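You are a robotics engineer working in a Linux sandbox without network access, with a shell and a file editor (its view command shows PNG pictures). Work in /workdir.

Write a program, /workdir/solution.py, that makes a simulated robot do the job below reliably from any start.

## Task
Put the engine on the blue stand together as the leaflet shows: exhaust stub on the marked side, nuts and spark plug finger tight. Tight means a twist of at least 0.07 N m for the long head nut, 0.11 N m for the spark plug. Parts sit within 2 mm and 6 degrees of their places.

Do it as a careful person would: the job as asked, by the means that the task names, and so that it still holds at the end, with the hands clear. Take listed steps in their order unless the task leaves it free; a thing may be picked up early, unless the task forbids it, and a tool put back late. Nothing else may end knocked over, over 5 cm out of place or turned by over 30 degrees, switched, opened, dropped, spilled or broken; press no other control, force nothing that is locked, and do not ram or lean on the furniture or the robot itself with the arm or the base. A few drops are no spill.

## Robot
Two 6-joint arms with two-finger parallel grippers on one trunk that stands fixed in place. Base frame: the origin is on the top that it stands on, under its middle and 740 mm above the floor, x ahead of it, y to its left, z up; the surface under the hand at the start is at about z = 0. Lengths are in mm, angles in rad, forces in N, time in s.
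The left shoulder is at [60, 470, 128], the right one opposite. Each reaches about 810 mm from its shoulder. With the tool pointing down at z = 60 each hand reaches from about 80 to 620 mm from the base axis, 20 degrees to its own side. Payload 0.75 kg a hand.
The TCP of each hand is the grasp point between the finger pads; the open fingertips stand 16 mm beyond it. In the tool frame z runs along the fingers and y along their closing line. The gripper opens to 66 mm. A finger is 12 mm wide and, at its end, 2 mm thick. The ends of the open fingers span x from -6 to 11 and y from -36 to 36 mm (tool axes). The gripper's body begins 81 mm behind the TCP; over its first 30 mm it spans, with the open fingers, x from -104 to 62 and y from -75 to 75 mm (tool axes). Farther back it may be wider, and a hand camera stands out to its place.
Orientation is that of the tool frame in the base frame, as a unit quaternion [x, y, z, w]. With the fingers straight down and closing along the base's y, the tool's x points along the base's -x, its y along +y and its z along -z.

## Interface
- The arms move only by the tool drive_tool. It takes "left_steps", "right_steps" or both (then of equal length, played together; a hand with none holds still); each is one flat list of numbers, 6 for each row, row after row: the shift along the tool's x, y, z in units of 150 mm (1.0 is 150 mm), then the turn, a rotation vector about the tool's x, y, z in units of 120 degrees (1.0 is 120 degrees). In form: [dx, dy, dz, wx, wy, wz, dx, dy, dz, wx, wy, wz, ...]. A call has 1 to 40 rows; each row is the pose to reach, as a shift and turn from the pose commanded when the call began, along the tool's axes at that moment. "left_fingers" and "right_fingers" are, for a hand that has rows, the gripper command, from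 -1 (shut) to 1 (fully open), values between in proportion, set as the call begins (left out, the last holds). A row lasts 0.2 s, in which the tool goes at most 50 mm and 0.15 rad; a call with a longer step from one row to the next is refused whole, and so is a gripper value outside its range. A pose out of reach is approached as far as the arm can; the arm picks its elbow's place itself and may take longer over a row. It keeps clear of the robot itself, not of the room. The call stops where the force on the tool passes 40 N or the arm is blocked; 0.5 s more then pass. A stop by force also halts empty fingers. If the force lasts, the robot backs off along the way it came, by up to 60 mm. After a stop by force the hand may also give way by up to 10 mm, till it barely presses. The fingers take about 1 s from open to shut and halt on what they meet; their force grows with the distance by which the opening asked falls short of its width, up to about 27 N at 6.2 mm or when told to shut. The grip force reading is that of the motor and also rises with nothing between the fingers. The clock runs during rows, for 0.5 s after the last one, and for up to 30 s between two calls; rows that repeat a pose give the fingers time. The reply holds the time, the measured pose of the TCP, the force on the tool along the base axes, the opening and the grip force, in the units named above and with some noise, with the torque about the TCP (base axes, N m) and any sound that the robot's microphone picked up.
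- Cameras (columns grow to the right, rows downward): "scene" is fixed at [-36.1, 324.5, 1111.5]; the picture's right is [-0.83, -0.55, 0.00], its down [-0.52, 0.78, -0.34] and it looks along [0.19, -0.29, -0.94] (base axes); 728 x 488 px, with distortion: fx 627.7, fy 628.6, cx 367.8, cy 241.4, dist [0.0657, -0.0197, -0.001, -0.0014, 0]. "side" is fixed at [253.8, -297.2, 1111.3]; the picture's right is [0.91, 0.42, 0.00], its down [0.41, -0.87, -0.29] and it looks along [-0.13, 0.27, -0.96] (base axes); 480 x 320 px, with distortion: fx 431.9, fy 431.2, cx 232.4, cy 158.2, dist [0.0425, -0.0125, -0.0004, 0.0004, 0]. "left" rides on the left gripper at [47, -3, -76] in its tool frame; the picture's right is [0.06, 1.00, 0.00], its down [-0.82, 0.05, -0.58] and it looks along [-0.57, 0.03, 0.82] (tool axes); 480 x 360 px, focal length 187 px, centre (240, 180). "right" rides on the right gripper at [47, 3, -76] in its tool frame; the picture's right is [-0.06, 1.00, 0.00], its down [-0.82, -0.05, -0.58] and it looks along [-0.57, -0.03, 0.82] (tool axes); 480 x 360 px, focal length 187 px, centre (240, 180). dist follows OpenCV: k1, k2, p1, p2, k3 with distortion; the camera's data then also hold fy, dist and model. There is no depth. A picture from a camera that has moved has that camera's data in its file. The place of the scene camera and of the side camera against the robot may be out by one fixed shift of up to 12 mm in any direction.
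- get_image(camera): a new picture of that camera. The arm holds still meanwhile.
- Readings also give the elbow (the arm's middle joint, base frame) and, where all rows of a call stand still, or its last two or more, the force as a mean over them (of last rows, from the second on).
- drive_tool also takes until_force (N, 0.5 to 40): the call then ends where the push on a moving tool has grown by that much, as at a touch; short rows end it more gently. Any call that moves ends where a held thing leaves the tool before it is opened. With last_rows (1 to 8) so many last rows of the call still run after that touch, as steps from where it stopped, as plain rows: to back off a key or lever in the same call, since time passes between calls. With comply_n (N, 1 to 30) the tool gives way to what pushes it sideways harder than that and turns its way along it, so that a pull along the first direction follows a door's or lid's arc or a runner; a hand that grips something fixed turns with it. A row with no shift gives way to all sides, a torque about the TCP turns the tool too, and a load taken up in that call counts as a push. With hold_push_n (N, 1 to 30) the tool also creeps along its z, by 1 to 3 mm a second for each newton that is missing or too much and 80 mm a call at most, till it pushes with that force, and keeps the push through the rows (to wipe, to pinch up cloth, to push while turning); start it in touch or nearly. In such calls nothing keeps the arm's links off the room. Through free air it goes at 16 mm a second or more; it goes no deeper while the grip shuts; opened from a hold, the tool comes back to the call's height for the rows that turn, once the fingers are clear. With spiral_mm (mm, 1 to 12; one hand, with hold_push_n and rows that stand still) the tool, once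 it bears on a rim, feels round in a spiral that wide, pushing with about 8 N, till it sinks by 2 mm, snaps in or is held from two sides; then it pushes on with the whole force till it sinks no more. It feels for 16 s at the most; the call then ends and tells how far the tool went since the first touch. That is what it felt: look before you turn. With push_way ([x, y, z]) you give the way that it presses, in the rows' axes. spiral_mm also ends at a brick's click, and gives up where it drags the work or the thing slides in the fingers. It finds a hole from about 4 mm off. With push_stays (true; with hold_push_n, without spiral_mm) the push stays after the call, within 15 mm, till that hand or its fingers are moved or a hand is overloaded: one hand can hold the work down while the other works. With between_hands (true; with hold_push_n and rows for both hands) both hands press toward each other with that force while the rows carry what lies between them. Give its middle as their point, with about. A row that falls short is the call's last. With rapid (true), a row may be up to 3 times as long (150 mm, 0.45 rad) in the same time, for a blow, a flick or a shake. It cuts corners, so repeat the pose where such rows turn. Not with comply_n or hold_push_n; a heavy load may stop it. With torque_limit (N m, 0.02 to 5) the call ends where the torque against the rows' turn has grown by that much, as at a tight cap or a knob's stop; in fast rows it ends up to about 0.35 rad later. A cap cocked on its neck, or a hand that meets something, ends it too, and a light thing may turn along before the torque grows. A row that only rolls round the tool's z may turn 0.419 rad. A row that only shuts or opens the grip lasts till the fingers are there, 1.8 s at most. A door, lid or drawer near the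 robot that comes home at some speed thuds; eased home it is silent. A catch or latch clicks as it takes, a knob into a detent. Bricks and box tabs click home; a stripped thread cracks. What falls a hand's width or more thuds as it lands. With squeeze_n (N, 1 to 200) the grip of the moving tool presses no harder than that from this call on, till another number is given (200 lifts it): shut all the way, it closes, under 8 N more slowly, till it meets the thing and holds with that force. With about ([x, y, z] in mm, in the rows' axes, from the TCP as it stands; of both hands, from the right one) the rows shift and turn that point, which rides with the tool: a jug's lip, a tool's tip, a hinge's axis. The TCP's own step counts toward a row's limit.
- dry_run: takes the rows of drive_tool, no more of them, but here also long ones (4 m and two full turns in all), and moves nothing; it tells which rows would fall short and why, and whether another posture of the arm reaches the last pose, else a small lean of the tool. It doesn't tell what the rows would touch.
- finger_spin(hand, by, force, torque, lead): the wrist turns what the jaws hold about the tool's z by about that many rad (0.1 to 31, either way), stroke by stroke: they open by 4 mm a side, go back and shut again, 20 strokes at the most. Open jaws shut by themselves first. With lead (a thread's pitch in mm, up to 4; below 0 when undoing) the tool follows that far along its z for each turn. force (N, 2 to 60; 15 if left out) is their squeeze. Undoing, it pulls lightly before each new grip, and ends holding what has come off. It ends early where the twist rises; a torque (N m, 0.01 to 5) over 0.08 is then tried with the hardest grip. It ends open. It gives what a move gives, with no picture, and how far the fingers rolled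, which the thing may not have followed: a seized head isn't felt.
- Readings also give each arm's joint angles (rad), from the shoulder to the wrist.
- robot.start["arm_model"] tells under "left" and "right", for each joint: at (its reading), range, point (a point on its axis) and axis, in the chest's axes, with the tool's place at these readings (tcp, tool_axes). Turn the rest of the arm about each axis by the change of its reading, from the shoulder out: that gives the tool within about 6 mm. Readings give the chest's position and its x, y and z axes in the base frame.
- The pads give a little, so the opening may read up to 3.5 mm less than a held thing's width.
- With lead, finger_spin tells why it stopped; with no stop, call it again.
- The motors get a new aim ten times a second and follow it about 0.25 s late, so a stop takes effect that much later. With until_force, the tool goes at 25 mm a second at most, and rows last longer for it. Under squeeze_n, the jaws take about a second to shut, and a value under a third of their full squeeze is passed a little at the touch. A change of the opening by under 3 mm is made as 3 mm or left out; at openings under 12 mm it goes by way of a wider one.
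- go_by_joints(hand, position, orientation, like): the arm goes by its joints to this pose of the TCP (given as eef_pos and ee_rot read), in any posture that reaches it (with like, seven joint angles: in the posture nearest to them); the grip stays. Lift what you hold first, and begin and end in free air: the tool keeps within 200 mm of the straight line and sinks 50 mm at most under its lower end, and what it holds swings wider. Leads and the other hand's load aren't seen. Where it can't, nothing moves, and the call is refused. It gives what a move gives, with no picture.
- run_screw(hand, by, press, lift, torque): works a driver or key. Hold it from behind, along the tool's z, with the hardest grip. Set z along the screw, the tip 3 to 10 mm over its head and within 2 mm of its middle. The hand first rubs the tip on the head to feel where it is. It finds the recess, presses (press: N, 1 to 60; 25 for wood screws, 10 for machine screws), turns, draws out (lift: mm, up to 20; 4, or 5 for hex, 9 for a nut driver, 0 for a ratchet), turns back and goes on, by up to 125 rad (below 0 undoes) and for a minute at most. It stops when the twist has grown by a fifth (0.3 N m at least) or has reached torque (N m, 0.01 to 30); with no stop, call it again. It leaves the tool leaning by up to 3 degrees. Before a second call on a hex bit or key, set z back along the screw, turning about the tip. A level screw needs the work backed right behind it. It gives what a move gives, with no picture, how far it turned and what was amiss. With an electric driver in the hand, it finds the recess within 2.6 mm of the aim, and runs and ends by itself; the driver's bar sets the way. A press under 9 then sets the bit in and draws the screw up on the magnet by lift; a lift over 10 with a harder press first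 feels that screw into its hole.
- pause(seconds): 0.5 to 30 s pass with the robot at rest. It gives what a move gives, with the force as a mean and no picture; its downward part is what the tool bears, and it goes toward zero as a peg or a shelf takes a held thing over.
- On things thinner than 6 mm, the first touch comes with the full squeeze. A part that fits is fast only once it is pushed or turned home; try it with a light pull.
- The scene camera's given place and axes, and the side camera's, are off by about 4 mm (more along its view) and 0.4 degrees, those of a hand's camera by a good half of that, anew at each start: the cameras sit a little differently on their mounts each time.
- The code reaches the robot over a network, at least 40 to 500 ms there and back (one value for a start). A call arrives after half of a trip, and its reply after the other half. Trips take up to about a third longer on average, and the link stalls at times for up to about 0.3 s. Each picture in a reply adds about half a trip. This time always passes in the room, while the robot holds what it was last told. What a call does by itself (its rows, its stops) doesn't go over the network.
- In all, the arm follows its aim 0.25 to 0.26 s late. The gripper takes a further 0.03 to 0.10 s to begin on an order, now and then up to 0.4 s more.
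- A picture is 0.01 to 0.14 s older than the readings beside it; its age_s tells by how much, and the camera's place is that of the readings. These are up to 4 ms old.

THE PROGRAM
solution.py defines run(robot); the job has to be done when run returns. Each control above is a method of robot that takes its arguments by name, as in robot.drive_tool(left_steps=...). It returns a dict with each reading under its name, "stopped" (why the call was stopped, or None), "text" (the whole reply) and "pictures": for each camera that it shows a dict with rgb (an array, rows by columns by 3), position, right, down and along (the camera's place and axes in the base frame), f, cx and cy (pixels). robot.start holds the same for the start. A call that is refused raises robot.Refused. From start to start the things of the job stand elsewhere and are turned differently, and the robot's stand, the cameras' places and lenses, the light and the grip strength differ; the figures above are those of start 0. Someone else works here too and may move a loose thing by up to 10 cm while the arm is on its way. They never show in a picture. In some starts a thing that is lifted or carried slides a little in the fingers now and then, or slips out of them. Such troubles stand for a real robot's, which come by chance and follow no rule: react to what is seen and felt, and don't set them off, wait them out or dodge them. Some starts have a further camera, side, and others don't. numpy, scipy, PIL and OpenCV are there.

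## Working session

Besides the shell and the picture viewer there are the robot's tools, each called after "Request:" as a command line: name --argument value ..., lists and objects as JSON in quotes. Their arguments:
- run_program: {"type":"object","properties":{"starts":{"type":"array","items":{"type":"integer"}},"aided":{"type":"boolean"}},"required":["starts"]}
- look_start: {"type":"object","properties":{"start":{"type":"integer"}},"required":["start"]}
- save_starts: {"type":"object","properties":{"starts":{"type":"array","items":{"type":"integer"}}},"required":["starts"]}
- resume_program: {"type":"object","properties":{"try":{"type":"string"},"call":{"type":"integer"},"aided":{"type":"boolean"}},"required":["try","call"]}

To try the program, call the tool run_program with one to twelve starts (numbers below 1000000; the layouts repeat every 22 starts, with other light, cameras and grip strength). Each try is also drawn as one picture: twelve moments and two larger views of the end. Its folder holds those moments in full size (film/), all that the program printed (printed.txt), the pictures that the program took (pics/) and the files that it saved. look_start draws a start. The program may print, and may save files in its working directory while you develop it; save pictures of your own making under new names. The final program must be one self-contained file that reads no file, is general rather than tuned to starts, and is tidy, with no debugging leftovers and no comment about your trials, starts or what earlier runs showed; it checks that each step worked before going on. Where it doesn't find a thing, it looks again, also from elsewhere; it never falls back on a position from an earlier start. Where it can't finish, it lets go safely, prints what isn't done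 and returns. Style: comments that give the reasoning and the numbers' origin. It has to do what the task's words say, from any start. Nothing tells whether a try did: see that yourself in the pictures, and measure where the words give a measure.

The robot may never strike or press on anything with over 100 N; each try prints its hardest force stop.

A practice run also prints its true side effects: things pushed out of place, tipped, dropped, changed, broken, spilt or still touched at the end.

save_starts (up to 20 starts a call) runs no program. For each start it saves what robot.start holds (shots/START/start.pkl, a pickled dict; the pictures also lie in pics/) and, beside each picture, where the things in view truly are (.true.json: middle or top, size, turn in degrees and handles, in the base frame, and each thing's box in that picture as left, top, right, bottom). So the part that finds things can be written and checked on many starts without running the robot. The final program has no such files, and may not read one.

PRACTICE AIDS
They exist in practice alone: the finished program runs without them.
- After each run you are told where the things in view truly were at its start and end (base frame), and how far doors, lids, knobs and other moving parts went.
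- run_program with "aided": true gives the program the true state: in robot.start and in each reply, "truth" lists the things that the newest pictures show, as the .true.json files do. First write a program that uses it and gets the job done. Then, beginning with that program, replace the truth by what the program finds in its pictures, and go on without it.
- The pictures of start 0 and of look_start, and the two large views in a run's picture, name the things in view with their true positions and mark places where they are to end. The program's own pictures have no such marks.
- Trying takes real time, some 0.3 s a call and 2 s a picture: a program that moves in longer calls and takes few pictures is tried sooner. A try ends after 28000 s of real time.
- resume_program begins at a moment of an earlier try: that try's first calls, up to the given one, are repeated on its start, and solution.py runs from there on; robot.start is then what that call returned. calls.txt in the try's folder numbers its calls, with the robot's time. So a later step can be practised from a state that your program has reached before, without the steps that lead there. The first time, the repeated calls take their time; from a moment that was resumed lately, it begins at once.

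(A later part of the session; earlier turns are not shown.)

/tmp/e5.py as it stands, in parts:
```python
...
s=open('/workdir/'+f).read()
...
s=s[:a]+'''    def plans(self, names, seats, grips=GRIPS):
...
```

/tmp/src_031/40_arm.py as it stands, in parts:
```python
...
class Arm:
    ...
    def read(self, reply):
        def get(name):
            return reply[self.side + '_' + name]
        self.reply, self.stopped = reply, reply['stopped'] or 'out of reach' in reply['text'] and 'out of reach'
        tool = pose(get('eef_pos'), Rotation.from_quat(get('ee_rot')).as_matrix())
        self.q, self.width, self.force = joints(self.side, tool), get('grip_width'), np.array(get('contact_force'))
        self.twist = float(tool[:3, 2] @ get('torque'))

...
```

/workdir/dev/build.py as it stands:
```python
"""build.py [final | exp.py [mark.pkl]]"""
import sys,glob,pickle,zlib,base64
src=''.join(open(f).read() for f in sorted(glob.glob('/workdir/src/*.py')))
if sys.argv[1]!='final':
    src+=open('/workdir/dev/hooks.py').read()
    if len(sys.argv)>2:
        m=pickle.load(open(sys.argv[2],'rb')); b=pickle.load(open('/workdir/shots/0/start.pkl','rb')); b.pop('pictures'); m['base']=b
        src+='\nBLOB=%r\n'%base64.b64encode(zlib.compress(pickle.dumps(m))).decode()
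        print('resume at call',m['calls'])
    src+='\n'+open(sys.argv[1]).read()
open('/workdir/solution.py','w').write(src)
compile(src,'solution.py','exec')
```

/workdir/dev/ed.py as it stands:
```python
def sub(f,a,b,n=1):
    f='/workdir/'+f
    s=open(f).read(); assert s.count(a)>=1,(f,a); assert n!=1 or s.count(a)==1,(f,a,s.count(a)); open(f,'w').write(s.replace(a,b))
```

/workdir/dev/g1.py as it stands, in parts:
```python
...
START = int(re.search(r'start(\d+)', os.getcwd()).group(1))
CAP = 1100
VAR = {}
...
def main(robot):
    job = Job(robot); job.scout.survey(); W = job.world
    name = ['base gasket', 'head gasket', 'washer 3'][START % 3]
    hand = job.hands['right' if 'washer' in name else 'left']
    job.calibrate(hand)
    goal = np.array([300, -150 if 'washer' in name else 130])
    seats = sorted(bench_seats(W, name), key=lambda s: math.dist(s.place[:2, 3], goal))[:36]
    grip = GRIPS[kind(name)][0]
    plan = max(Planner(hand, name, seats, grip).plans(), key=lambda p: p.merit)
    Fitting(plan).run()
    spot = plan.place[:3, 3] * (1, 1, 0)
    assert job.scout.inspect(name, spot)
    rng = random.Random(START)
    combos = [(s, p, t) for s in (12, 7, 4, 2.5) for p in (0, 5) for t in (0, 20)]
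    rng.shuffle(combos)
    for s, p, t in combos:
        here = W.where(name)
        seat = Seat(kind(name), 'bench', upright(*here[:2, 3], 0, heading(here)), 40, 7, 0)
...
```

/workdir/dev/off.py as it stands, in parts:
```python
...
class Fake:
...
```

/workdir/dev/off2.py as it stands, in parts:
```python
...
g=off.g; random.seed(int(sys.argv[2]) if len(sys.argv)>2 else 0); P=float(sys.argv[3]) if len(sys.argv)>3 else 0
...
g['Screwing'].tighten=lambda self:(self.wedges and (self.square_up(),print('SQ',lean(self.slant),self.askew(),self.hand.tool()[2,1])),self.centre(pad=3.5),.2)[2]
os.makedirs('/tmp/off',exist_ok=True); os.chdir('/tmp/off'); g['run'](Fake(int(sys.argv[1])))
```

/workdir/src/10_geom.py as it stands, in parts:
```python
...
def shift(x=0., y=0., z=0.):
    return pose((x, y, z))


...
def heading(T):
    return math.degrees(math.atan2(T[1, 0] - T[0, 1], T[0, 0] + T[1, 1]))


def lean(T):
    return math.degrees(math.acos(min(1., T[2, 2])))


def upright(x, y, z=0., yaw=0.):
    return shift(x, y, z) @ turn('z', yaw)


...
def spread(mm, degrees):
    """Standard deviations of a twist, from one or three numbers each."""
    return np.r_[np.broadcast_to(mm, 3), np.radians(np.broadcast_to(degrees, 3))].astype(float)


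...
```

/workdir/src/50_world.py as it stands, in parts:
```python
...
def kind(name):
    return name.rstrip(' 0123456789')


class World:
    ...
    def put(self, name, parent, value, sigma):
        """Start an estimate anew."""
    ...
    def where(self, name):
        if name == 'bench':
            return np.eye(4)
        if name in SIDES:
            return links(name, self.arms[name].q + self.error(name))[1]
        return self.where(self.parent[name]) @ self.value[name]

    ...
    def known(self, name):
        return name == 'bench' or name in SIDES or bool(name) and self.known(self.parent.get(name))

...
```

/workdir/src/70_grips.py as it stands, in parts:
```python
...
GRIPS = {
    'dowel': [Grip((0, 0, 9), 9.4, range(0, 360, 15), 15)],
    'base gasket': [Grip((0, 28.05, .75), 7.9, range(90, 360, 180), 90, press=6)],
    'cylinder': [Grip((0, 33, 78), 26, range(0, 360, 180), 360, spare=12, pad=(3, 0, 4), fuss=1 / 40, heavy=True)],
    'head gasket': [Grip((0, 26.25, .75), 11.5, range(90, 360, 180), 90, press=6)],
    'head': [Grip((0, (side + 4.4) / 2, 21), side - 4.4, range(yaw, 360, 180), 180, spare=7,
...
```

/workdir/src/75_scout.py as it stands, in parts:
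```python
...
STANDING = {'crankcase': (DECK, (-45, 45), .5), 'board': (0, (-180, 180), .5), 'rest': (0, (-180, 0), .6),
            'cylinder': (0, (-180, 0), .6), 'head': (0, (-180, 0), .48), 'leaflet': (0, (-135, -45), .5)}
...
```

Request:
run_program --starts '[200,201,202,203,204,205,206,208,209,210,211,213]' --aided true

```text
start 200: the program ran to its end; ended at 44 s after 7 calls; force stops 0; side effects: none; picture: runs/033_start200/film.png
truly, at the start (base frame, mm): base gasket middle [44.0, 230.0, 22.0], turned -85.0 degrees; cylinder middle [194.0, 194.0, 39.0], turned -65.0 degrees; head gasket middle [52.0, 127.0, 22.0], turned -85.0 degrees; cylinder head middle [226.0, 323.0, 11.0], turned -124.0 degrees; head washer middle [134.0, -185.0, 22.0], turned -114.0 degrees; head washer middle [114.0, -231.0, 22.0], turned -114.0 degrees; long head nut middle [199.0, -159.0, 22.0], turned -114.0 degrees; long head nut middle [179.0, -205.0, 22.0], turned -114.0 degrees; long head nut middle [159.0, -251.0, 22.0], turned -114.0 degrees; long head nut middle [139.0, -296.0, 22.0], turned -114.0 degrees; spark plug middle [54.0, -243.0, 52.0], turned -114.0 degrees; engine leaflet middle [439.0, 254.0, 133.0], turned -91.0 degrees
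truly, at the end (base frame, mm): dowel sleeve middle [108.0, -119.0, 20.0], turned -114.0 degrees; dowel sleeve middle [88.0, -165.0, 20.0], turned -114.0 degrees; base gasket middle [44.0, 230.0, 22.0], turned -85.0 degrees; cylinder middle [194.0, 194.0, 39.0], turned -65.0 degrees; head gasket middle [52.0, 127.0, 22.0], turned -85.0 degrees; cylinder head middle [226.0, 323.0, 11.0], turned -124.0 degrees; head washer middle [154.0, -139.0, 22.0], turned -114.0 degrees; head washer middle [134.0, -185.0, 22.0], turned -114.0 degrees; head washer middle [114.0, -231.0, 22.0], turned -114.0 degrees; head washer middle [94.0, -276.0, 22.0], turned -114.0 degrees; long head nut middle [199.0, -159.0, 22.0], turned -114.0 degrees; long head nut middle [179.0, -205.0, 22.0], turned -114.0 degrees; long head nut middle [159.0, -251.0, 22.0], turned -114.0 degrees; long head nut middle [139.0, -296.0, 22.0], turned -114.0 degrees; spark plug middle [54.0, -243.0, 52.0], turned -114.0 degrees; engine parts board middle [128.0, -210.0, 14.0], turned -114.0 degrees
#7 Traceback (most recent call last):
  File "solution.py", line 2623, in run
    main(TAP[0])
    ~~~~^^^^^^^^
  File "solution.py", line 2652, in main
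    plan = max(Planner(hand, name, seats, grip).plans(), key=lambda p: p.merit)
ValueError: max() iterable argument is empty

#7 calls 7 robot s 44.2 real s 237 cpu 37 rss 223

start 201: the program ran to its end; ended at 45 s after 6 calls; force stops 0; side effects: none; picture: runs/033_start201/film.png
truly, at the start (base frame, mm): base gasket middle [53.0, 213.0, 22.0], turned -93.0 degrees; cylinder middle [189.0, 221.0, 39.0], turned -91.0 degrees; head gasket middle [47.0, 110.0, 22.0], turned -93.0 degrees; cylinder head middle [179.0, 323.0, 11.0], turned -109.0 degrees; head washer middle [125.0, -238.0, 22.0], turned -53.0 degrees; long head nut middle [135.0, -168.0, 22.0], turned -53.0 degrees; long head nut middle [165.0, -208.0, 22.0], turned -53.0 degrees; long head nut middle [195.0, -248.0, 22.0], turned -53.0 degrees; long head nut middle [224.0, -288.0, 22.0], turned -53.0 degrees; spark plug middle [135.0, -336.0, 52.0], turned -53.0 degrees; engine leaflet middle [424.0, 320.0, 133.0], turned -73.0 degrees; engine parts board middle [144.0, -255.0, 14.0], turned -53.0 degrees
truly, at the end (base frame, mm): base gasket middle [53.0, 213.0, 22.0], turned -93.0 degrees; cylinder middle [189.0, 221.0, 39.0], turned -91.0 degrees; head gasket middle [47.0, 110.0, 22.0], turned -93.0 degrees; cylinder head middle [179.0, 323.0, 11.0], turned -109.0 degrees; head washer middle [125.0, -238.0, 22.0], turned -53.0 degrees; long head nut middle [135.0, -168.0, 22.0], turned -53.0 degrees; long head nut middle [165.0, -208.0, 22.0], turned -53.0 degrees; long head nut middle [195.0, -248.0, 22.0], turned -53.0 degrees; long head nut middle [224.0, -288.0, 22.0], turned -53.0 degrees; spark plug middle [135.0, -336.0, 52.0], turned -53.0 degrees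; gasket rest middle [50.0, 161.0, 11.0], turned -93.0 degrees; engine parts board middle [144.0, -255.0, 14.0], turned -53.0 degrees; engine leaflet middle [424.0, 320.0, 133.0], turned -73.0 degrees
#6 Traceback (most recent call last):
  File "solution.py", line 2623, in run
    main(TAP[0])
    ~~~~^^^^^^^^
  File "solution.py", line 2652, in main
    plan = max(Planner(hand, name, seats, grip).plans(), key=lambda p: p.merit)
ValueError: max() iterable argument is empty

#6 calls 6 robot s 45.1 real s 236 cpu 36 rss 223

start 202: the program ran to its end; ended at 48 s after 7 calls; force stops 0; side effects: none; picture: runs/033_start202/film.png
truly, at the start (base frame, mm): base gasket middle [69.0, 314.0, 22.0], turned -96.0 degrees; cylinder middle [201.0, 227.0, 39.0], turned -68.0 degrees; head gasket middle [59.0, 211.0, 22.0], turned -96.0 degrees; cylinder head middle [239.0, 383.0, 11.0], turned -115.0 degrees; head washer middle [44.0, -163.0, 22.0], turned -68.0 degrees; head washer middle [63.0, -210.0, 22.0], turned -68.0 degrees; head washer middle [81.0, -256.0, 22.0], turned -68.0 degrees; head washer middle [100.0, -303.0, 22.0], turned -68.0 degrees; long head nut middle [91.0, -145.0, 22.0], turned -68.0 degrees; long head nut middle [109.0, -192.0, 22.0], turned -68.0 degrees; long head nut middle [128.0, -238.0, 22.0], turned -68.0 degrees; long head nut middle [146.0, -285.0, 22.0], turned -68.0 degrees; spark plug middle [48.0, -307.0, 52.0], turned -68.0 degrees; engine leaflet middle [467.0, 301.0, 133.0], turned -103.0 degrees; gasket rest middle [64.0, 262.0, 11.0], turned -96.0 degrees
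truly, at the end (base frame, mm): base gasket middle [69.0, 314.0, 22.0], turned -96.0 degrees; cylinder middle [201.0, 227.0, 39.0], turned -68.0 degrees; head gasket middle [59.0, 211.0, 22.0], turned -96.0 degrees; cylinder head middle [239.0, 383.0, 11.0], turned -115.0 degrees; head washer middle [44.0, -163.0, 22.0], turned -68.0 degrees; head washer middle [63.0, -210.0, 22.0], turned -68.0 degrees; head washer middle [81.0, -256.0, 22.0], turned -68.0 degrees; head washer middle [100.0, -303.0, 22.0], turned -68.0 degrees; long head nut middle [91.0, -145.0, 22.0], turned -68.0 degrees; long head nut middle [109.0, -192.0, 22.0], turned -68.0 degrees; long head nut middle [128.0, -238.0, 22.0], turned -68.0 degrees; long head nut middle [146.0, -285.0, 22.0], turned -68.0 degrees; spark plug middle [48.0, -307.0, 52.0], turned -68.0 degrees; engine parts board middle [77.0, -231.0, 14.0], turned -68.0 degrees; gasket rest middle [64.0, 262.0, 11.0], turned -96.0 degrees; engine leaflet middle [467.0, 301.0, 133.0], turned -103.0 degrees
#7 Traceback (most recent call last):
  File "solution.py", line 2623, in run
    main(TAP[0])
    ~~~~^^^^^^^^
  File "solution.py", line 2652, in main
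    plan = max(Planner(hand, name, seats, grip).plans(), key=lambda p: p.merit)
ValueError: max() iterable argument is empty

#7 calls 7 robot s 47.9 real s 241 cpu 36 rss 223

start 203: the program ran to its end; ended at 41 s after 6 calls; force stops 0; side effects: none; picture: runs/033_start203/film.png
truly, at the start (base frame, mm): dowel sleeve middle [128.0, -98.0, 20.0], turned -97.0 degrees; dowel sleeve middle [121.0, -148.0, 20.0], turned -97.0 degrees; base gasket middle [85.0, 282.0, 22.0], turned -103.0 degrees; cylinder middle [216.0, 233.0, 39.0], turned -61.0 degrees; head gasket middle [62.0, 181.0, 22.0], turned -103.0 degrees; cylinder head middle [258.0, 378.0, 11.0], turned -94.0 degrees; head washer middle [178.0, -105.0, 22.0], turned -97.0 degrees; head washer middle [171.0, -154.0, 22.0], turned -97.0 degrees; head washer middle [165.0, -204.0, 22.0], turned -97.0 degrees; head washer middle [158.0, -253.0, 22.0], turned -97.0 degrees; long head nut middle [227.0, -111.0, 22.0], turned -97.0 degrees; long head nut middle [221.0, -161.0, 22.0], turned -97.0 degrees; long head nut middle [214.0, -210.0, 22.0], turned -97.0 degrees; long head nut middle [208.0, -260.0, 22.0], turned -97.0 degrees; spark plug middle [110.0, -232.0, 52.0], turned -97.0 degrees; engine parts board middle [173.0, -180.0, 14.0], turned -97.0 degrees
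truly, at the end (base frame, mm): dowel sleeve middle [128.0, -98.0, 20.0], turned -97.0 degrees; dowel sleeve middle [121.0, -148.0, 20.0], turned -97.0 degrees; base gasket middle [85.0, 282.0, 22.0], turned -103.0 degrees; cylinder middle [216.0, 233.0, 39.0], turned -61.0 degrees; head gasket middle [62.0, 181.0, 22.0], turned -103.0 degrees; cylinder head middle [258.0, 378.0, 11.0], turned -94.0 degrees; head washer middle [178.0, -105.0, 22.0], turned -97.0 degrees; head washer middle [171.0, -154.0, 22.0], turned -97.0 degrees; head washer middle [165.0, -204.0, 22.0], turned -97.0 degrees; head washer middle [158.0, -253.0, 22.0], turned -97.0 degrees; long head nut middle [227.0, -111.0, 22.0], turned -97.0 degrees; long head nut middle [221.0, -161.0, 22.0], turned -97.0 degrees; long head nut middle [214.0, -210.0, 22.0], turned -97.0 degrees; long head nut middle [208.0, -260.0, 22.0], turned -97.0 degrees; spark plug middle [110.0, -232.0, 52.0], turned -97.0 degrees; engine parts board middle [173.0, -180.0, 14.0], turned -97.0 degrees
#6 Traceback (most recent call last):
  File "solution.py", line 2623, in run
    main(TAP[0])
    ~~~~^^^^^^^^
  File "solution.py", line 2652, in main
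    plan = max(Planner(hand, name, seats, grip).plans(), key=lambda p: p.merit)
ValueError: max() iterable argument is empty

#6 calls 6 robot s 40.6 real s 299 cpu 72 rss 224

start 204: the program ran to its end; ended at 49 s after 7 calls; force stops 0; side effects: none; picture: runs/033_start204/film.png
truly, at the start (base frame, mm): dowel sleeve middle [224.0, -121.0, 20.0], turned -119.0 degrees; dowel sleeve middle [200.0, -165.0, 20.0], turned -119.0 degrees; base gasket middle [47.0, 291.0, 22.0], turned -97.0 degrees; cylinder middle [221.0, 212.0, 39.0], turned -60.0 degrees; head gasket middle [35.0, 188.0, 22.0], turned -97.0 degrees; cylinder head middle [250.0, 377.0, 11.0], turned -110.0 degrees; head washer middle [268.0, -145.0, 22.0], turned -119.0 degrees; head washer middle [244.0, -189.0, 22.0], turned -119.0 degrees; head washer middle [220.0, -233.0, 22.0], turned -119.0 degrees; head washer middle [196.0, -277.0, 22.0], turned -119.0 degrees; long head nut middle [312.0, -169.0, 22.0], turned -119.0 degrees; long head nut middle [288.0, -213.0, 22.0], turned -119.0 degrees; long head nut middle [264.0, -257.0, 22.0], turned -119.0 degrees; long head nut middle [240.0, -301.0, 22.0], turned -119.0 degrees; spark plug middle [159.0, -240.0, 52.0], turned -119.0 degrees; engine parts board middle [236.0, -213.0, 14.0], turned -119.0 degrees
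truly, at the end (base frame, mm): dowel sleeve middle [224.0, -121.0, 20.0], turned -119.0 degrees; dowel sleeve middle [200.0, -165.0, 20.0], turned -119.0 degrees; base gasket middle [47.0, 291.0, 22.0], turned -97.0 degrees; cylinder middle [221.0, 212.0, 39.0], turned -60.0 degrees; head gasket middle [35.0, 188.0, 22.0], turned -97.0 degrees; cylinder head middle [250.0, 377.0, 11.0], turned -110.0 degrees; head washer middle [268.0, -145.0, 22.0], turned -119.0 degrees; head washer middle [244.0, -189.0, 22.0], turned -119.0 degrees; head washer middle [220.0, -233.0, 22.0], turned -119.0 degrees; head washer middle [196.0, -277.0, 22.0], turned -119.0 degrees; long head nut middle [312.0, -169.0, 22.0], turned -119.0 degrees; long head nut middle [288.0, -213.0, 22.0], turned -119.0 degrees; long head nut middle [264.0, -257.0, 22.0], turned -119.0 degrees; long head nut middle [240.0, -301.0, 22.0], turned -119.0 degrees; spark plug middle [159.0, -240.0, 52.0], turned -119.0 degrees; engine parts board middle [236.0, -213.0, 14.0], turned -119.0 degrees
#7 Traceback (most recent call last):
  File "solution.py", line 2623, in run
    main(TAP[0])
    ~~~~^^^^^^^^
  File "solution.py", line 2652, in main
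    plan = max(Planner(hand, name, seats, grip).plans(), key=lambda p: p.merit)
ValueError: max() iterable argument is empty

#7 calls 7 robot s 48.7 real s 296 cpu 68 rss 224

start 205: the program ran to its end; ended at 45 s after 6 calls; force stops 0; side effects: none; picture: runs/033_start205/film.png
truly, at the start (base frame, mm): dowel sleeve middle [71.0, -165.0, 20.0], turned -84.0 degrees; dowel sleeve middle [76.0, -215.0, 20.0], turned -84.0 degrees; base gasket middle [85.0, 249.0, 22.0], turned -89.0 degrees; cylinder middle [229.0, 220.0, 39.0], turned -58.0 degrees; head gasket middle [86.0, 145.0, 22.0], turned -89.0 degrees; cylinder head middle [244.0, 354.0, 11.0], turned -82.0 degrees; head washer middle [120.0, -160.0, 22.0], turned -84.0 degrees; head washer middle [125.0, -210.0, 22.0], turned -84.0 degrees; head washer middle [130.0, -260.0, 22.0], turned -84.0 degrees; head washer middle [135.0, -309.0, 22.0], turned -84.0 degrees; long head nut middle [170.0, -155.0, 22.0], turned -84.0 degrees; long head nut middle [175.0, -205.0, 22.0], turned -84.0 degrees; long head nut middle [180.0, -255.0, 22.0], turned -84.0 degrees; long head nut middle [185.0, -304.0, 22.0], turned -84.0 degrees; spark plug middle [84.0, -299.0, 52.0], turned -84.0 degrees; engine leaflet middle [437.0, 243.0, 133.0], turned -86.0 degrees
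truly, at the end (base frame, mm): dowel sleeve middle [71.0, -165.0, 20.0], turned -84.0 degrees; dowel sleeve middle [76.0, -215.0, 20.0], turned -84.0 degrees; base gasket middle [85.0, 249.0, 22.0], turned -89.0 degrees; cylinder middle [229.0, 220.0, 39.0], turned -58.0 degrees; head gasket middle [86.0, 145.0, 22.0], turned -89.0 degrees; cylinder head middle [244.0, 354.0, 11.0], turned -82.0 degrees; head washer middle [120.0, -160.0, 22.0], turned -84.0 degrees; head washer middle [125.0, -210.0, 22.0], turned -84.0 degrees; head washer middle [130.0, -260.0, 22.0], turned -84.0 degrees; head washer middle [135.0, -309.0, 22.0], turned -84.0 degrees; long head nut middle [170.0, -155.0, 22.0], turned -84.0 degrees; long head nut middle [175.0, -205.0, 22.0], turned -84.0 degrees; long head nut middle [180.0, -255.0, 22.0], turned -84.0 degrees; long head nut middle [185.0, -304.0, 22.0], turned -84.0 degrees; spark plug middle [84.0, -299.0, 52.0], turned -84.0 degrees; gasket rest middle [86.0, 197.0, 11.0], turned -89.0 degrees
#6 Traceback (most recent call last):
  File "solution.py", line 2623, in run
    main(TAP[0])
    ~~~~^^^^^^^^
  File "solution.py", line 2652, in main
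    plan = max(Planner(hand, name, seats, grip).plans(), key=lambda p: p.merit)
ValueError: max() iterable argument is empty

#6 calls 6 robot s 44.6 real s 298 cpu 58 rss 223

start 206: the program ran to its end; ended at 50 s after 7 calls; force stops 0; side effects: none; picture: runs/033_start206/film.png
truly, at the start (base frame, mm): dowel sleeve middle [254.0, -213.0, 20.0], turned -126.0 degrees; dowel sleeve middle [224.0, -253.0, 20.0], turned -126.0 degrees; base gasket middle [30.0, 290.0, 22.0], turned -86.0 degrees; cylinder middle [241.0, 224.0, 39.0], turned -93.0 degrees; head gasket middle [38.0, 186.0, 22.0], turned -86.0 degrees; cylinder head middle [196.0, 375.0, 11.0], turned -122.0 degrees; head washer middle [294.0, -243.0, 22.0], turned -126.0 degrees; head washer middle [265.0, -283.0, 22.0], turned -126.0 degrees; head washer middle [235.0, -323.0, 22.0], turned -126.0 degrees; head washer middle [206.0, -363.0, 22.0], turned -126.0 degrees; long head nut middle [335.0, -272.0, 22.0], turned -126.0 degrees; long head nut middle [305.0, -312.0, 22.0], turned -126.0 degrees; long head nut middle [275.0, -353.0, 22.0], turned -126.0 degrees; long head nut middle [246.0, -393.0, 22.0], turned -126.0 degrees; spark plug middle [174.0, -322.0, 52.0], turned -126.0 degrees; engine parts board middle [254.0, -306.0, 14.0], turned -126.0 degrees
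truly, at the end (base frame, mm): dowel sleeve middle [254.0, -213.0, 20.0], turned -126.0 degrees; dowel sleeve middle [224.0, -253.0, 20.0], turned -126.0 degrees; base gasket middle [30.0, 290.0, 22.0], turned -86.0 degrees; cylinder middle [241.0, 224.0, 39.0], turned -93.0 degrees; head gasket middle [38.0, 186.0, 22.0], turned -86.0 degrees; cylinder head middle [196.0, 375.0, 11.0], turned -122.0 degrees; long head nut middle [335.0, -272.0, 22.0], turned -126.0 degrees; long head nut middle [305.0, -312.0, 22.0], turned -126.0 degrees; long head nut middle [275.0, -353.0, 22.0], turned -126.0 degrees; long head nut middle [246.0, -393.0, 22.0], turned -126.0 degrees; spark plug middle [174.0, -322.0, 52.0], turned -126.0 degrees; engine leaflet middle [457.0, 274.0, 133.0], turned -92.0 degrees; engine parts board middle [254.0, -306.0, 14.0], turned -126.0 degrees; gasket rest middle [34.0, 238.0, 11.0], turned -86.0 degrees
#7 Traceback (most recent call last):
  File "solution.py", line 2623, in run
    main(TAP[0])
    ~~~~^^^^^^^^
  File "solution.py", line 2652, in main
    plan = max(Planner(hand, name, seats, grip).plans(), key=lambda p: p.merit)
ValueError: max() iterable argument is empty

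#7 calls 7 robot s 49.0 real s 287 cpu 51 rss 223

start 208: the program ran to its end; ended at 42 s after 6 calls; force stops 0; side effects: none; picture: runs/033_start208/film.png
truly, at the start (base frame, mm): dowel sleeve middle [267.0, -147.0, 20.0], turned -129.0 degrees; dowel sleeve middle [236.0, -185.0, 20.0], turned -129.0 degrees; base gasket middle [26.0, 317.0, 22.0], turned -95.0 degrees; cylinder middle [246.0, 240.0, 39.0], turned -56.0 degrees; head gasket middle [17.0, 213.0, 22.0], turned -95.0 degrees; cylinder head middle [209.0, 365.0, 11.0], turned -87.0 degrees; head washer middle [306.0, -178.0, 22.0], turned -129.0 degrees; head washer middle [274.0, -217.0, 22.0], turned -129.0 degrees; head washer middle [243.0, -256.0, 22.0], turned -129.0 degrees; head washer middle [211.0, -294.0, 22.0], turned -129.0 degrees; long head nut middle [345.0, -210.0, 22.0], turned -129.0 degrees; long head nut middle [313.0, -248.0, 22.0], turned -129.0 degrees; long head nut middle [282.0, -287.0, 22.0], turned -129.0 degrees; long head nut middle [250.0, -326.0, 22.0], turned -129.0 degrees; spark plug middle [182.0, -251.0, 52.0], turned -129.0 degrees; engine leaflet middle [466.0, 364.0, 133.0], turned -79.0 degrees
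truly, at the end (base frame, mm): dowel sleeve middle [267.0, -147.0, 20.0], turned -129.0 degrees; dowel sleeve middle [236.0, -185.0, 20.0], turned -129.0 degrees; base gasket middle [26.0, 317.0, 22.0], turned -95.0 degrees; cylinder middle [246.0, 240.0, 39.0], turned -56.0 degrees; head gasket middle [17.0, 213.0, 22.0], turned -95.0 degrees; cylinder head middle [209.0, 365.0, 11.0], turned -87.0 degrees; head washer middle [306.0, -178.0, 22.0], turned -129.0 degrees; head washer middle [274.0, -217.0, 22.0], turned -129.0 degrees; head washer middle [243.0, -256.0, 22.0], turned -129.0 degrees; head washer middle [211.0, -294.0, 22.0], turned -129.0 degrees; long head nut middle [345.0, -210.0, 22.0], turned -129.0 degrees; long head nut middle [313.0, -248.0, 22.0], turned -129.0 degrees; long head nut middle [282.0, -287.0, 22.0], turned -129.0 degrees; long head nut middle [250.0, -326.0, 22.0], turned -129.0 degrees; spark plug middle [182.0, -251.0, 52.0], turned -129.0 degrees; engine parts board middle [263.0, -239.0, 14.0], turned -129.0 degrees
#6 Traceback (most recent call last):
  File "solution.py", line 2623, in run
    main(TAP[0])
    ~~~~^^^^^^^^
  File "solution.py", line 2652, in main
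    plan = max(Planner(hand, name, seats, grip).plans(), key=lambda p: p.merit)
ValueError: max() iterable argument is empty

#6 calls 6 robot s 41.6 real s 307 cpu 62 rss 224

start 209: the program ran to its end; ended at 48 s after 7 calls; force stops 0; side effects: none; picture: runs/033_start209/film.png
truly, at the start (base frame, mm): dowel sleeve middle [138.0, -102.0, 20.0], turned -107.0 degrees; dowel sleeve middle [123.0, -149.0, 20.0], turned -107.0 degrees; base gasket middle [99.0, 290.0, 22.0], turned -112.0 degrees; cylinder middle [276.0, 260.0, 39.0], turned -88.0 degrees; head gasket middle [61.0, 194.0, 22.0], turned -112.0 degrees; cylinder head middle [221.0, 404.0, 11.0], turned -88.0 degrees; head washer middle [185.0, -117.0, 22.0], turned -107.0 degrees; head washer middle [170.0, -164.0, 22.0], turned -107.0 degrees; head washer middle [155.0, -212.0, 22.0], turned -107.0 degrees; head washer middle [140.0, -260.0, 22.0], turned -107.0 degrees; long head nut middle [233.0, -132.0, 22.0], turned -107.0 degrees; long head nut middle [218.0, -179.0, 22.0], turned -107.0 degrees; long head nut middle [203.0, -227.0, 22.0], turned -107.0 degrees; long head nut middle [188.0, -275.0, 22.0], turned -107.0 degrees; spark plug middle [97.0, -230.0, 52.0], turned -107.0 degrees; engine leaflet middle [478.0, 299.0, 133.0], turned -94.0 degrees
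truly, at the end (base frame, mm): dowel sleeve middle [138.0, -102.0, 20.0], turned -107.0 degrees; dowel sleeve middle [123.0, -149.0, 20.0], turned -107.0 degrees; base gasket middle [99.0, 290.0, 22.0], turned -112.0 degrees; cylinder middle [276.0, 260.0, 39.0], turned -88.0 degrees; head gasket middle [61.0, 194.0, 22.0], turned -112.0 degrees; cylinder head middle [221.0, 404.0, 11.0], turned -88.0 degrees; long head nut middle [233.0, -132.0, 22.0], turned -107.0 degrees; long head nut middle [218.0, -179.0, 22.0], turned -107.0 degrees; long head nut middle [203.0, -227.0, 22.0], turned -107.0 degrees; long head nut middle [188.0, -275.0, 22.0], turned -107.0 degrees; spark plug middle [97.0, -230.0, 52.0], turned -107.0 degrees; engine parts board middle [168.0, -190.0, 14.0], turned -107.0 degrees; engine leaflet middle [478.0, 299.0, 133.0], turned -94.0 degrees; gasket rest middle [80.0, 242.0, 11.0], turned -112.0 degrees
#7 Traceback (most recent call last):
  File "solution.py", line 2623, in run
    main(TAP[0])
    ~~~~^^^^^^^^
  File "solution.py", line 2652, in main
    plan = max(Planner(hand, name, seats, grip).plans(), key=lambda p: p.merit)
ValueError: max() iterable argument is empty

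#7 calls 7 robot s 47.5 real s 318 cpu 65 rss 224

start 210: the program ran to its end; ended at 42 s after 6 calls; force stops 0; side effects: none; picture: runs/033_start210/film.png
truly, at the start (base frame, mm): dowel sleeve middle [103.0, -118.0, 20.0], turned -74.0 degrees; dowel sleeve middle [116.0, -166.0, 20.0], turned -74.0 degrees; base gasket middle [15.0, 292.0, 22.0], turned -92.0 degrees; cylinder middle [256.0, 237.0, 39.0], turned -85.0 degrees; head gasket middle [12.0, 188.0, 22.0], turned -92.0 degrees; cylinder head middle [246.0, 357.0, 11.0], turned -68.0 degrees; head washer middle [151.0, -104.0, 22.0], turned -74.0 degrees; head washer middle [165.0, -152.0, 22.0], turned -74.0 degrees; head washer middle [178.0, -200.0, 22.0], turned -74.0 degrees; head washer middle [192.0, -248.0, 22.0], turned -74.0 degrees; long head nut middle [199.0, -91.0, 22.0], turned -74.0 degrees; long head nut middle [213.0, -139.0, 22.0], turned -74.0 degrees; long head nut middle [226.0, -187.0, 22.0], turned -74.0 degrees; long head nut middle [240.0, -235.0, 22.0], turned -74.0 degrees; spark plug middle [140.0, -248.0, 52.0], turned -74.0 degrees; engine parts board middle [176.0, -175.0, 14.0], turned -74.0 degrees
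truly, at the end (base frame, mm): dowel sleeve middle [103.0, -118.0, 20.0], turned -74.0 degrees; dowel sleeve middle [116.0, -166.0, 20.0], turned -74.0 degrees; base gasket middle [15.0, 292.0, 22.0], turned -92.0 degrees; cylinder middle [256.0, 237.0, 39.0], turned -85.0 degrees; head gasket middle [12.0, 188.0, 22.0], turned -92.0 degrees; cylinder head middle [246.0, 357.0, 11.0], turned -68.0 degrees; head washer middle [151.0, -104.0, 22.0], turned -74.0 degrees; head washer middle [165.0, -152.0, 22.0], turned -74.0 degrees; head washer middle [178.0, -200.0, 22.0], turned -74.0 degrees; head washer middle [192.0, -248.0, 22.0], turned -74.0 degrees; long head nut middle [199.0, -91.0, 22.0], turned -74.0 degrees; long head nut middle [213.0, -139.0, 22.0], turned -74.0 degrees; long head nut middle [226.0, -187.0, 22.0], turned -74.0 degrees; long head nut middle [240.0, -235.0, 22.0], turned -74.0 degrees; spark plug middle [140.0, -248.0, 52.0], turned -74.0 degrees; engine parts board middle [176.0, -175.0, 14.0], turned -74.0 degrees
#6 Traceback (most recent call last):
  File "solution.py", line 2623, in run
    main(TAP[0])
    ~~~~^^^^^^^^
  File "solution.py", line 2652, in main
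    plan = max(Planner(hand, name, seats, grip).plans(), key=lambda p: p.merit)
ValueError: max() iterable argument is empty

#6 calls 6 robot s 41.9 real s 326 cpu 69 rss 224

start 211: the program ran to its end; ended at 46 s after 6 calls; force stops 0; side effects: none; picture: runs/033_start211/film.png
truly, at the start (base frame, mm): dowel sleeve middle [103.0, -111.0, 20.0], turned -84.0 degrees; base gasket middle [38.0, 212.0, 22.0], turned -92.0 degrees; cylinder middle [200.0, 222.0, 39.0], turned -76.0 degrees; head gasket middle [34.0, 108.0, 22.0], turned -92.0 degrees; cylinder head middle [214.0, 356.0, 11.0], turned -83.0 degrees; head washer middle [153.0, -105.0, 22.0], turned -84.0 degrees; head washer middle [159.0, -155.0, 22.0], turned -84.0 degrees; head washer middle [164.0, -205.0, 22.0], turned -84.0 degrees; head washer middle [170.0, -254.0, 22.0], turned -84.0 degrees; long head nut middle [203.0, -100.0, 22.0], turned -84.0 degrees; long head nut middle [208.0, -149.0, 22.0], turned -84.0 degrees; long head nut middle [214.0, -199.0, 22.0], turned -84.0 degrees; long head nut middle [220.0, -249.0, 22.0], turned -84.0 degrees; spark plug middle [119.0, -245.0, 52.0], turned -84.0 degrees; engine leaflet middle [420.0, 327.0, 133.0], turned -78.0 degrees; engine parts board middle [166.0, -179.0, 14.0], turned -84.0 degrees
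truly, at the end (base frame, mm): dowel sleeve middle [103.0, -111.0, 20.0], turned -84.0 degrees; base gasket middle [38.0, 212.0, 22.0], turned -92.0 degrees; cylinder middle [200.0, 222.0, 39.0], turned -76.0 degrees; head gasket middle [34.0, 108.0, 22.0], turned -92.0 degrees; cylinder head middle [214.0, 356.0, 11.0], turned -83.0 degrees; head washer middle [153.0, -105.0, 22.0], turned -84.0 degrees; head washer middle [159.0, -155.0, 22.0], turned -84.0 degrees; head washer middle [164.0, -205.0, 22.0], turned -84.0 degrees; head washer middle [170.0, -254.0, 22.0], turned -84.0 degrees; long head nut middle [203.0, -100.0, 22.0], turned -84.0 degrees; long head nut middle [208.0, -149.0, 22.0], turned -84.0 degrees; long head nut middle [214.0, -199.0, 22.0], turned -84.0 degrees; long head nut middle [220.0, -249.0, 22.0], turned -84.0 degrees; spark plug middle [119.0, -245.0, 52.0], turned -84.0 degrees; gasket rest middle [36.0, 160.0, 11.0], turned -92.0 degrees; engine parts board middle [166.0, -179.0, 14.0], turned -84.0 degrees
#6 Traceback (most recent call last):
  File "solution.py", line 2623, in run
    main(TAP[0])
    ~~~~^^^^^^^^
  File "solution.py", line 2652, in main
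    plan = max(Planner(hand, name, seats, grip).plans(), key=lambda p: p.merit)
ValueError: max() iterable argument is empty

#6 calls 6 robot s 45.6 real s 233 cpu 42 rss 223

start 213: the program ran to its end; ended at 46 s after 7 calls; force stops 0; side effects: none; picture: runs/033_start213/film.png
truly, at the start (base frame, mm): base gasket middle [38.0, 302.0, 22.0], turned -104.0 degrees; cylinder middle [196.0, 232.0, 39.0], turned -67.0 degrees; head gasket middle [12.0, 201.0, 22.0], turned -104.0 degrees; cylinder head middle [269.0, 340.0, 11.0], turned -94.0 degrees; head washer middle [197.0, -158.0, 22.0], turned -83.0 degrees; head washer middle [203.0, -207.0, 22.0], turned -83.0 degrees; head washer middle [209.0, -257.0, 22.0], turned -83.0 degrees; head washer middle [214.0, -307.0, 22.0], turned -83.0 degrees; long head nut middle [247.0, -152.0, 22.0], turned -83.0 degrees; long head nut middle [253.0, -201.0, 22.0], turned -83.0 degrees; long head nut middle [258.0, -251.0, 22.0], turned -83.0 degrees; long head nut middle [264.0, -301.0, 22.0], turned -83.0 degrees; spark plug middle [163.0, -297.0, 52.0], turned -83.0 degrees; engine leaflet middle [471.0, 314.0, 133.0], turned -84.0 degrees; engine parts board middle [211.0, -231.0, 14.0], turned -83.0 degrees
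truly, at the end (base frame, mm): dowel sleeve middle [148.0, -163.0, 20.0], turned -83.0 degrees; dowel sleeve middle [153.0, -213.0, 20.0], turned -83.0 degrees; base gasket middle [38.0, 302.0, 22.0], turned -104.0 degrees; cylinder middle [196.0, 232.0, 39.0], turned -67.0 degrees; head gasket middle [12.0, 201.0, 22.0], turned -104.0 degrees; cylinder head middle [269.0, 340.0, 11.0], turned -94.0 degrees; head washer middle [197.0, -158.0, 22.0], turned -83.0 degrees; head washer middle [203.0, -207.0, 22.0], turned -83.0 degrees; head washer middle [209.0, -257.0, 22.0], turned -83.0 degrees; head washer middle [214.0, -307.0, 22.0], turned -83.0 degrees; long head nut middle [247.0, -152.0, 22.0], turned -83.0 degrees; long head nut middle [253.0, -201.0, 22.0], turned -83.0 degrees; long head nut middle [258.0, -251.0, 22.0], turned -83.0 degrees; long head nut middle [264.0, -301.0, 22.0], turned -83.0 degrees; spark plug middle [163.0, -297.0, 52.0], turned -83.0 degrees; engine parts board middle [211.0, -231.0, 14.0], turned -83.0 degrees
#7 Traceback (most recent call last):
  File "solution.py", line 2623, in run
    main(TAP[0])
    ~~~~^^^^^^^^
  File "solution.py", line 2652, in main
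    plan = max(Planner(hand, name, seats, grip).plans(), key=lambda p: p.merit)
ValueError: max() iterable argument is empty

#7 calls 7 robot s 45.5 real s 249 cpu 39 rss 223
```

```bash
cd /workdir; PYTHONPATH=dev python3 - <<'E'
from ed import sub
sub('dev/g1.py', "    grip = GRIPS[kind(name)][0]\n", "    grip = GRIPS[kind(name)][0]\n    seats = [dataclasses.replace(s, place=shift(0, 0, 8) @ s.place) for s in seats]\n")
sub('dev/g1.py', "CAP = 1100", "CAP = 1300")
E
python3 dev/build.py dev/g1.py; cat > dev/off3.py <<'E'
# blind dry run of an experiment build: off3.py START
import os,sys
os.makedirs('/tmp/off_start%s'%sys.argv[1],exist_ok=True); os.chdir('/tmp/off_start%s'%sys.argv[1]); open('log.txt','w')
sys.path.insert(0,'/workdir/dev')
src=open('/workdir/dev/off2.py').read().split("os.makedirs")[0]
sys.argv=sys.argv[:2]; exec(src)
def inspect(self,name,spot):
    W=self.world
    if not W.known(name): W.put(name,'bench',upright(*spot),spread(1,1))
    elif lean(W.where(name))<10 and kind(name) not in STANDING: W.put(name,'bench',upright(*W.where(name)[:2,3],0,heading(W.where(name))),spread(1,1))
    return True
g['Scout'].inspect=inspect
g['run'](Fake(int(sys.argv[1])%22))
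E
for s in 201 202 203; do python3 dev/off3.py $s 2>&1 | tail -8; grep "== result" /tmp/off_start$s/log.txt | head -3;  grep -c "== result" /tmp/off_start$s/log.txt; done
```

```text
#319 calls 319 robot s 0.0 real s 47 cpu 47 rss 222
== result base gasket squeeze 2.5 press 5 tilt 20 pinch 6.9 6.9 OK 0.80 z 38.9 lean 1.3
== result base gasket squeeze 12 press 0 tilt 20 pinch 6.9 6.9 OK 0.80 z 33.1 lean 0.4
== result base gasket squeeze 2.5 press 5 tilt 0 pinch 6.9 6.9 OK 0.80 z 31.6 lean 0.2
16
#169 calls 169 robot s 0.0 real s 31 cpu 32 rss 223
== result head gasket squeeze 12 press 0 tilt 20 pinch 10.499999999999998 10.499999999999998 OK 0.80 z 50.7 lean 1.9
== result head gasket squeeze 7 press 0 tilt 20 pinch 10.499999999999998 10.499999999999998 OK 0.80 z 52.5 lean 2.1
== result head gasket squeeze 2.5 press 0 tilt 20 pinch 10.499999999999998 10.499999999999998 OK 0.80 z 52.6 lean 2.1
8
#314 calls 314 robot s 0.0 real s 74 cpu 75 rss 223
== result washer squeeze 4 press 0 tilt 0 pinch 13.1 13.1 OK 0.80 z 32.1 lean 0.4
== result washer squeeze 7 press 5 tilt 0 pinch 13.1 13.1 OK 0.80 z 31.4 lean 0.3
== result washer squeeze 2.5 press 0 tilt 0 pinch 13.1 13.1 OK 0.80 z 31.0 lean 0.2
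16
```

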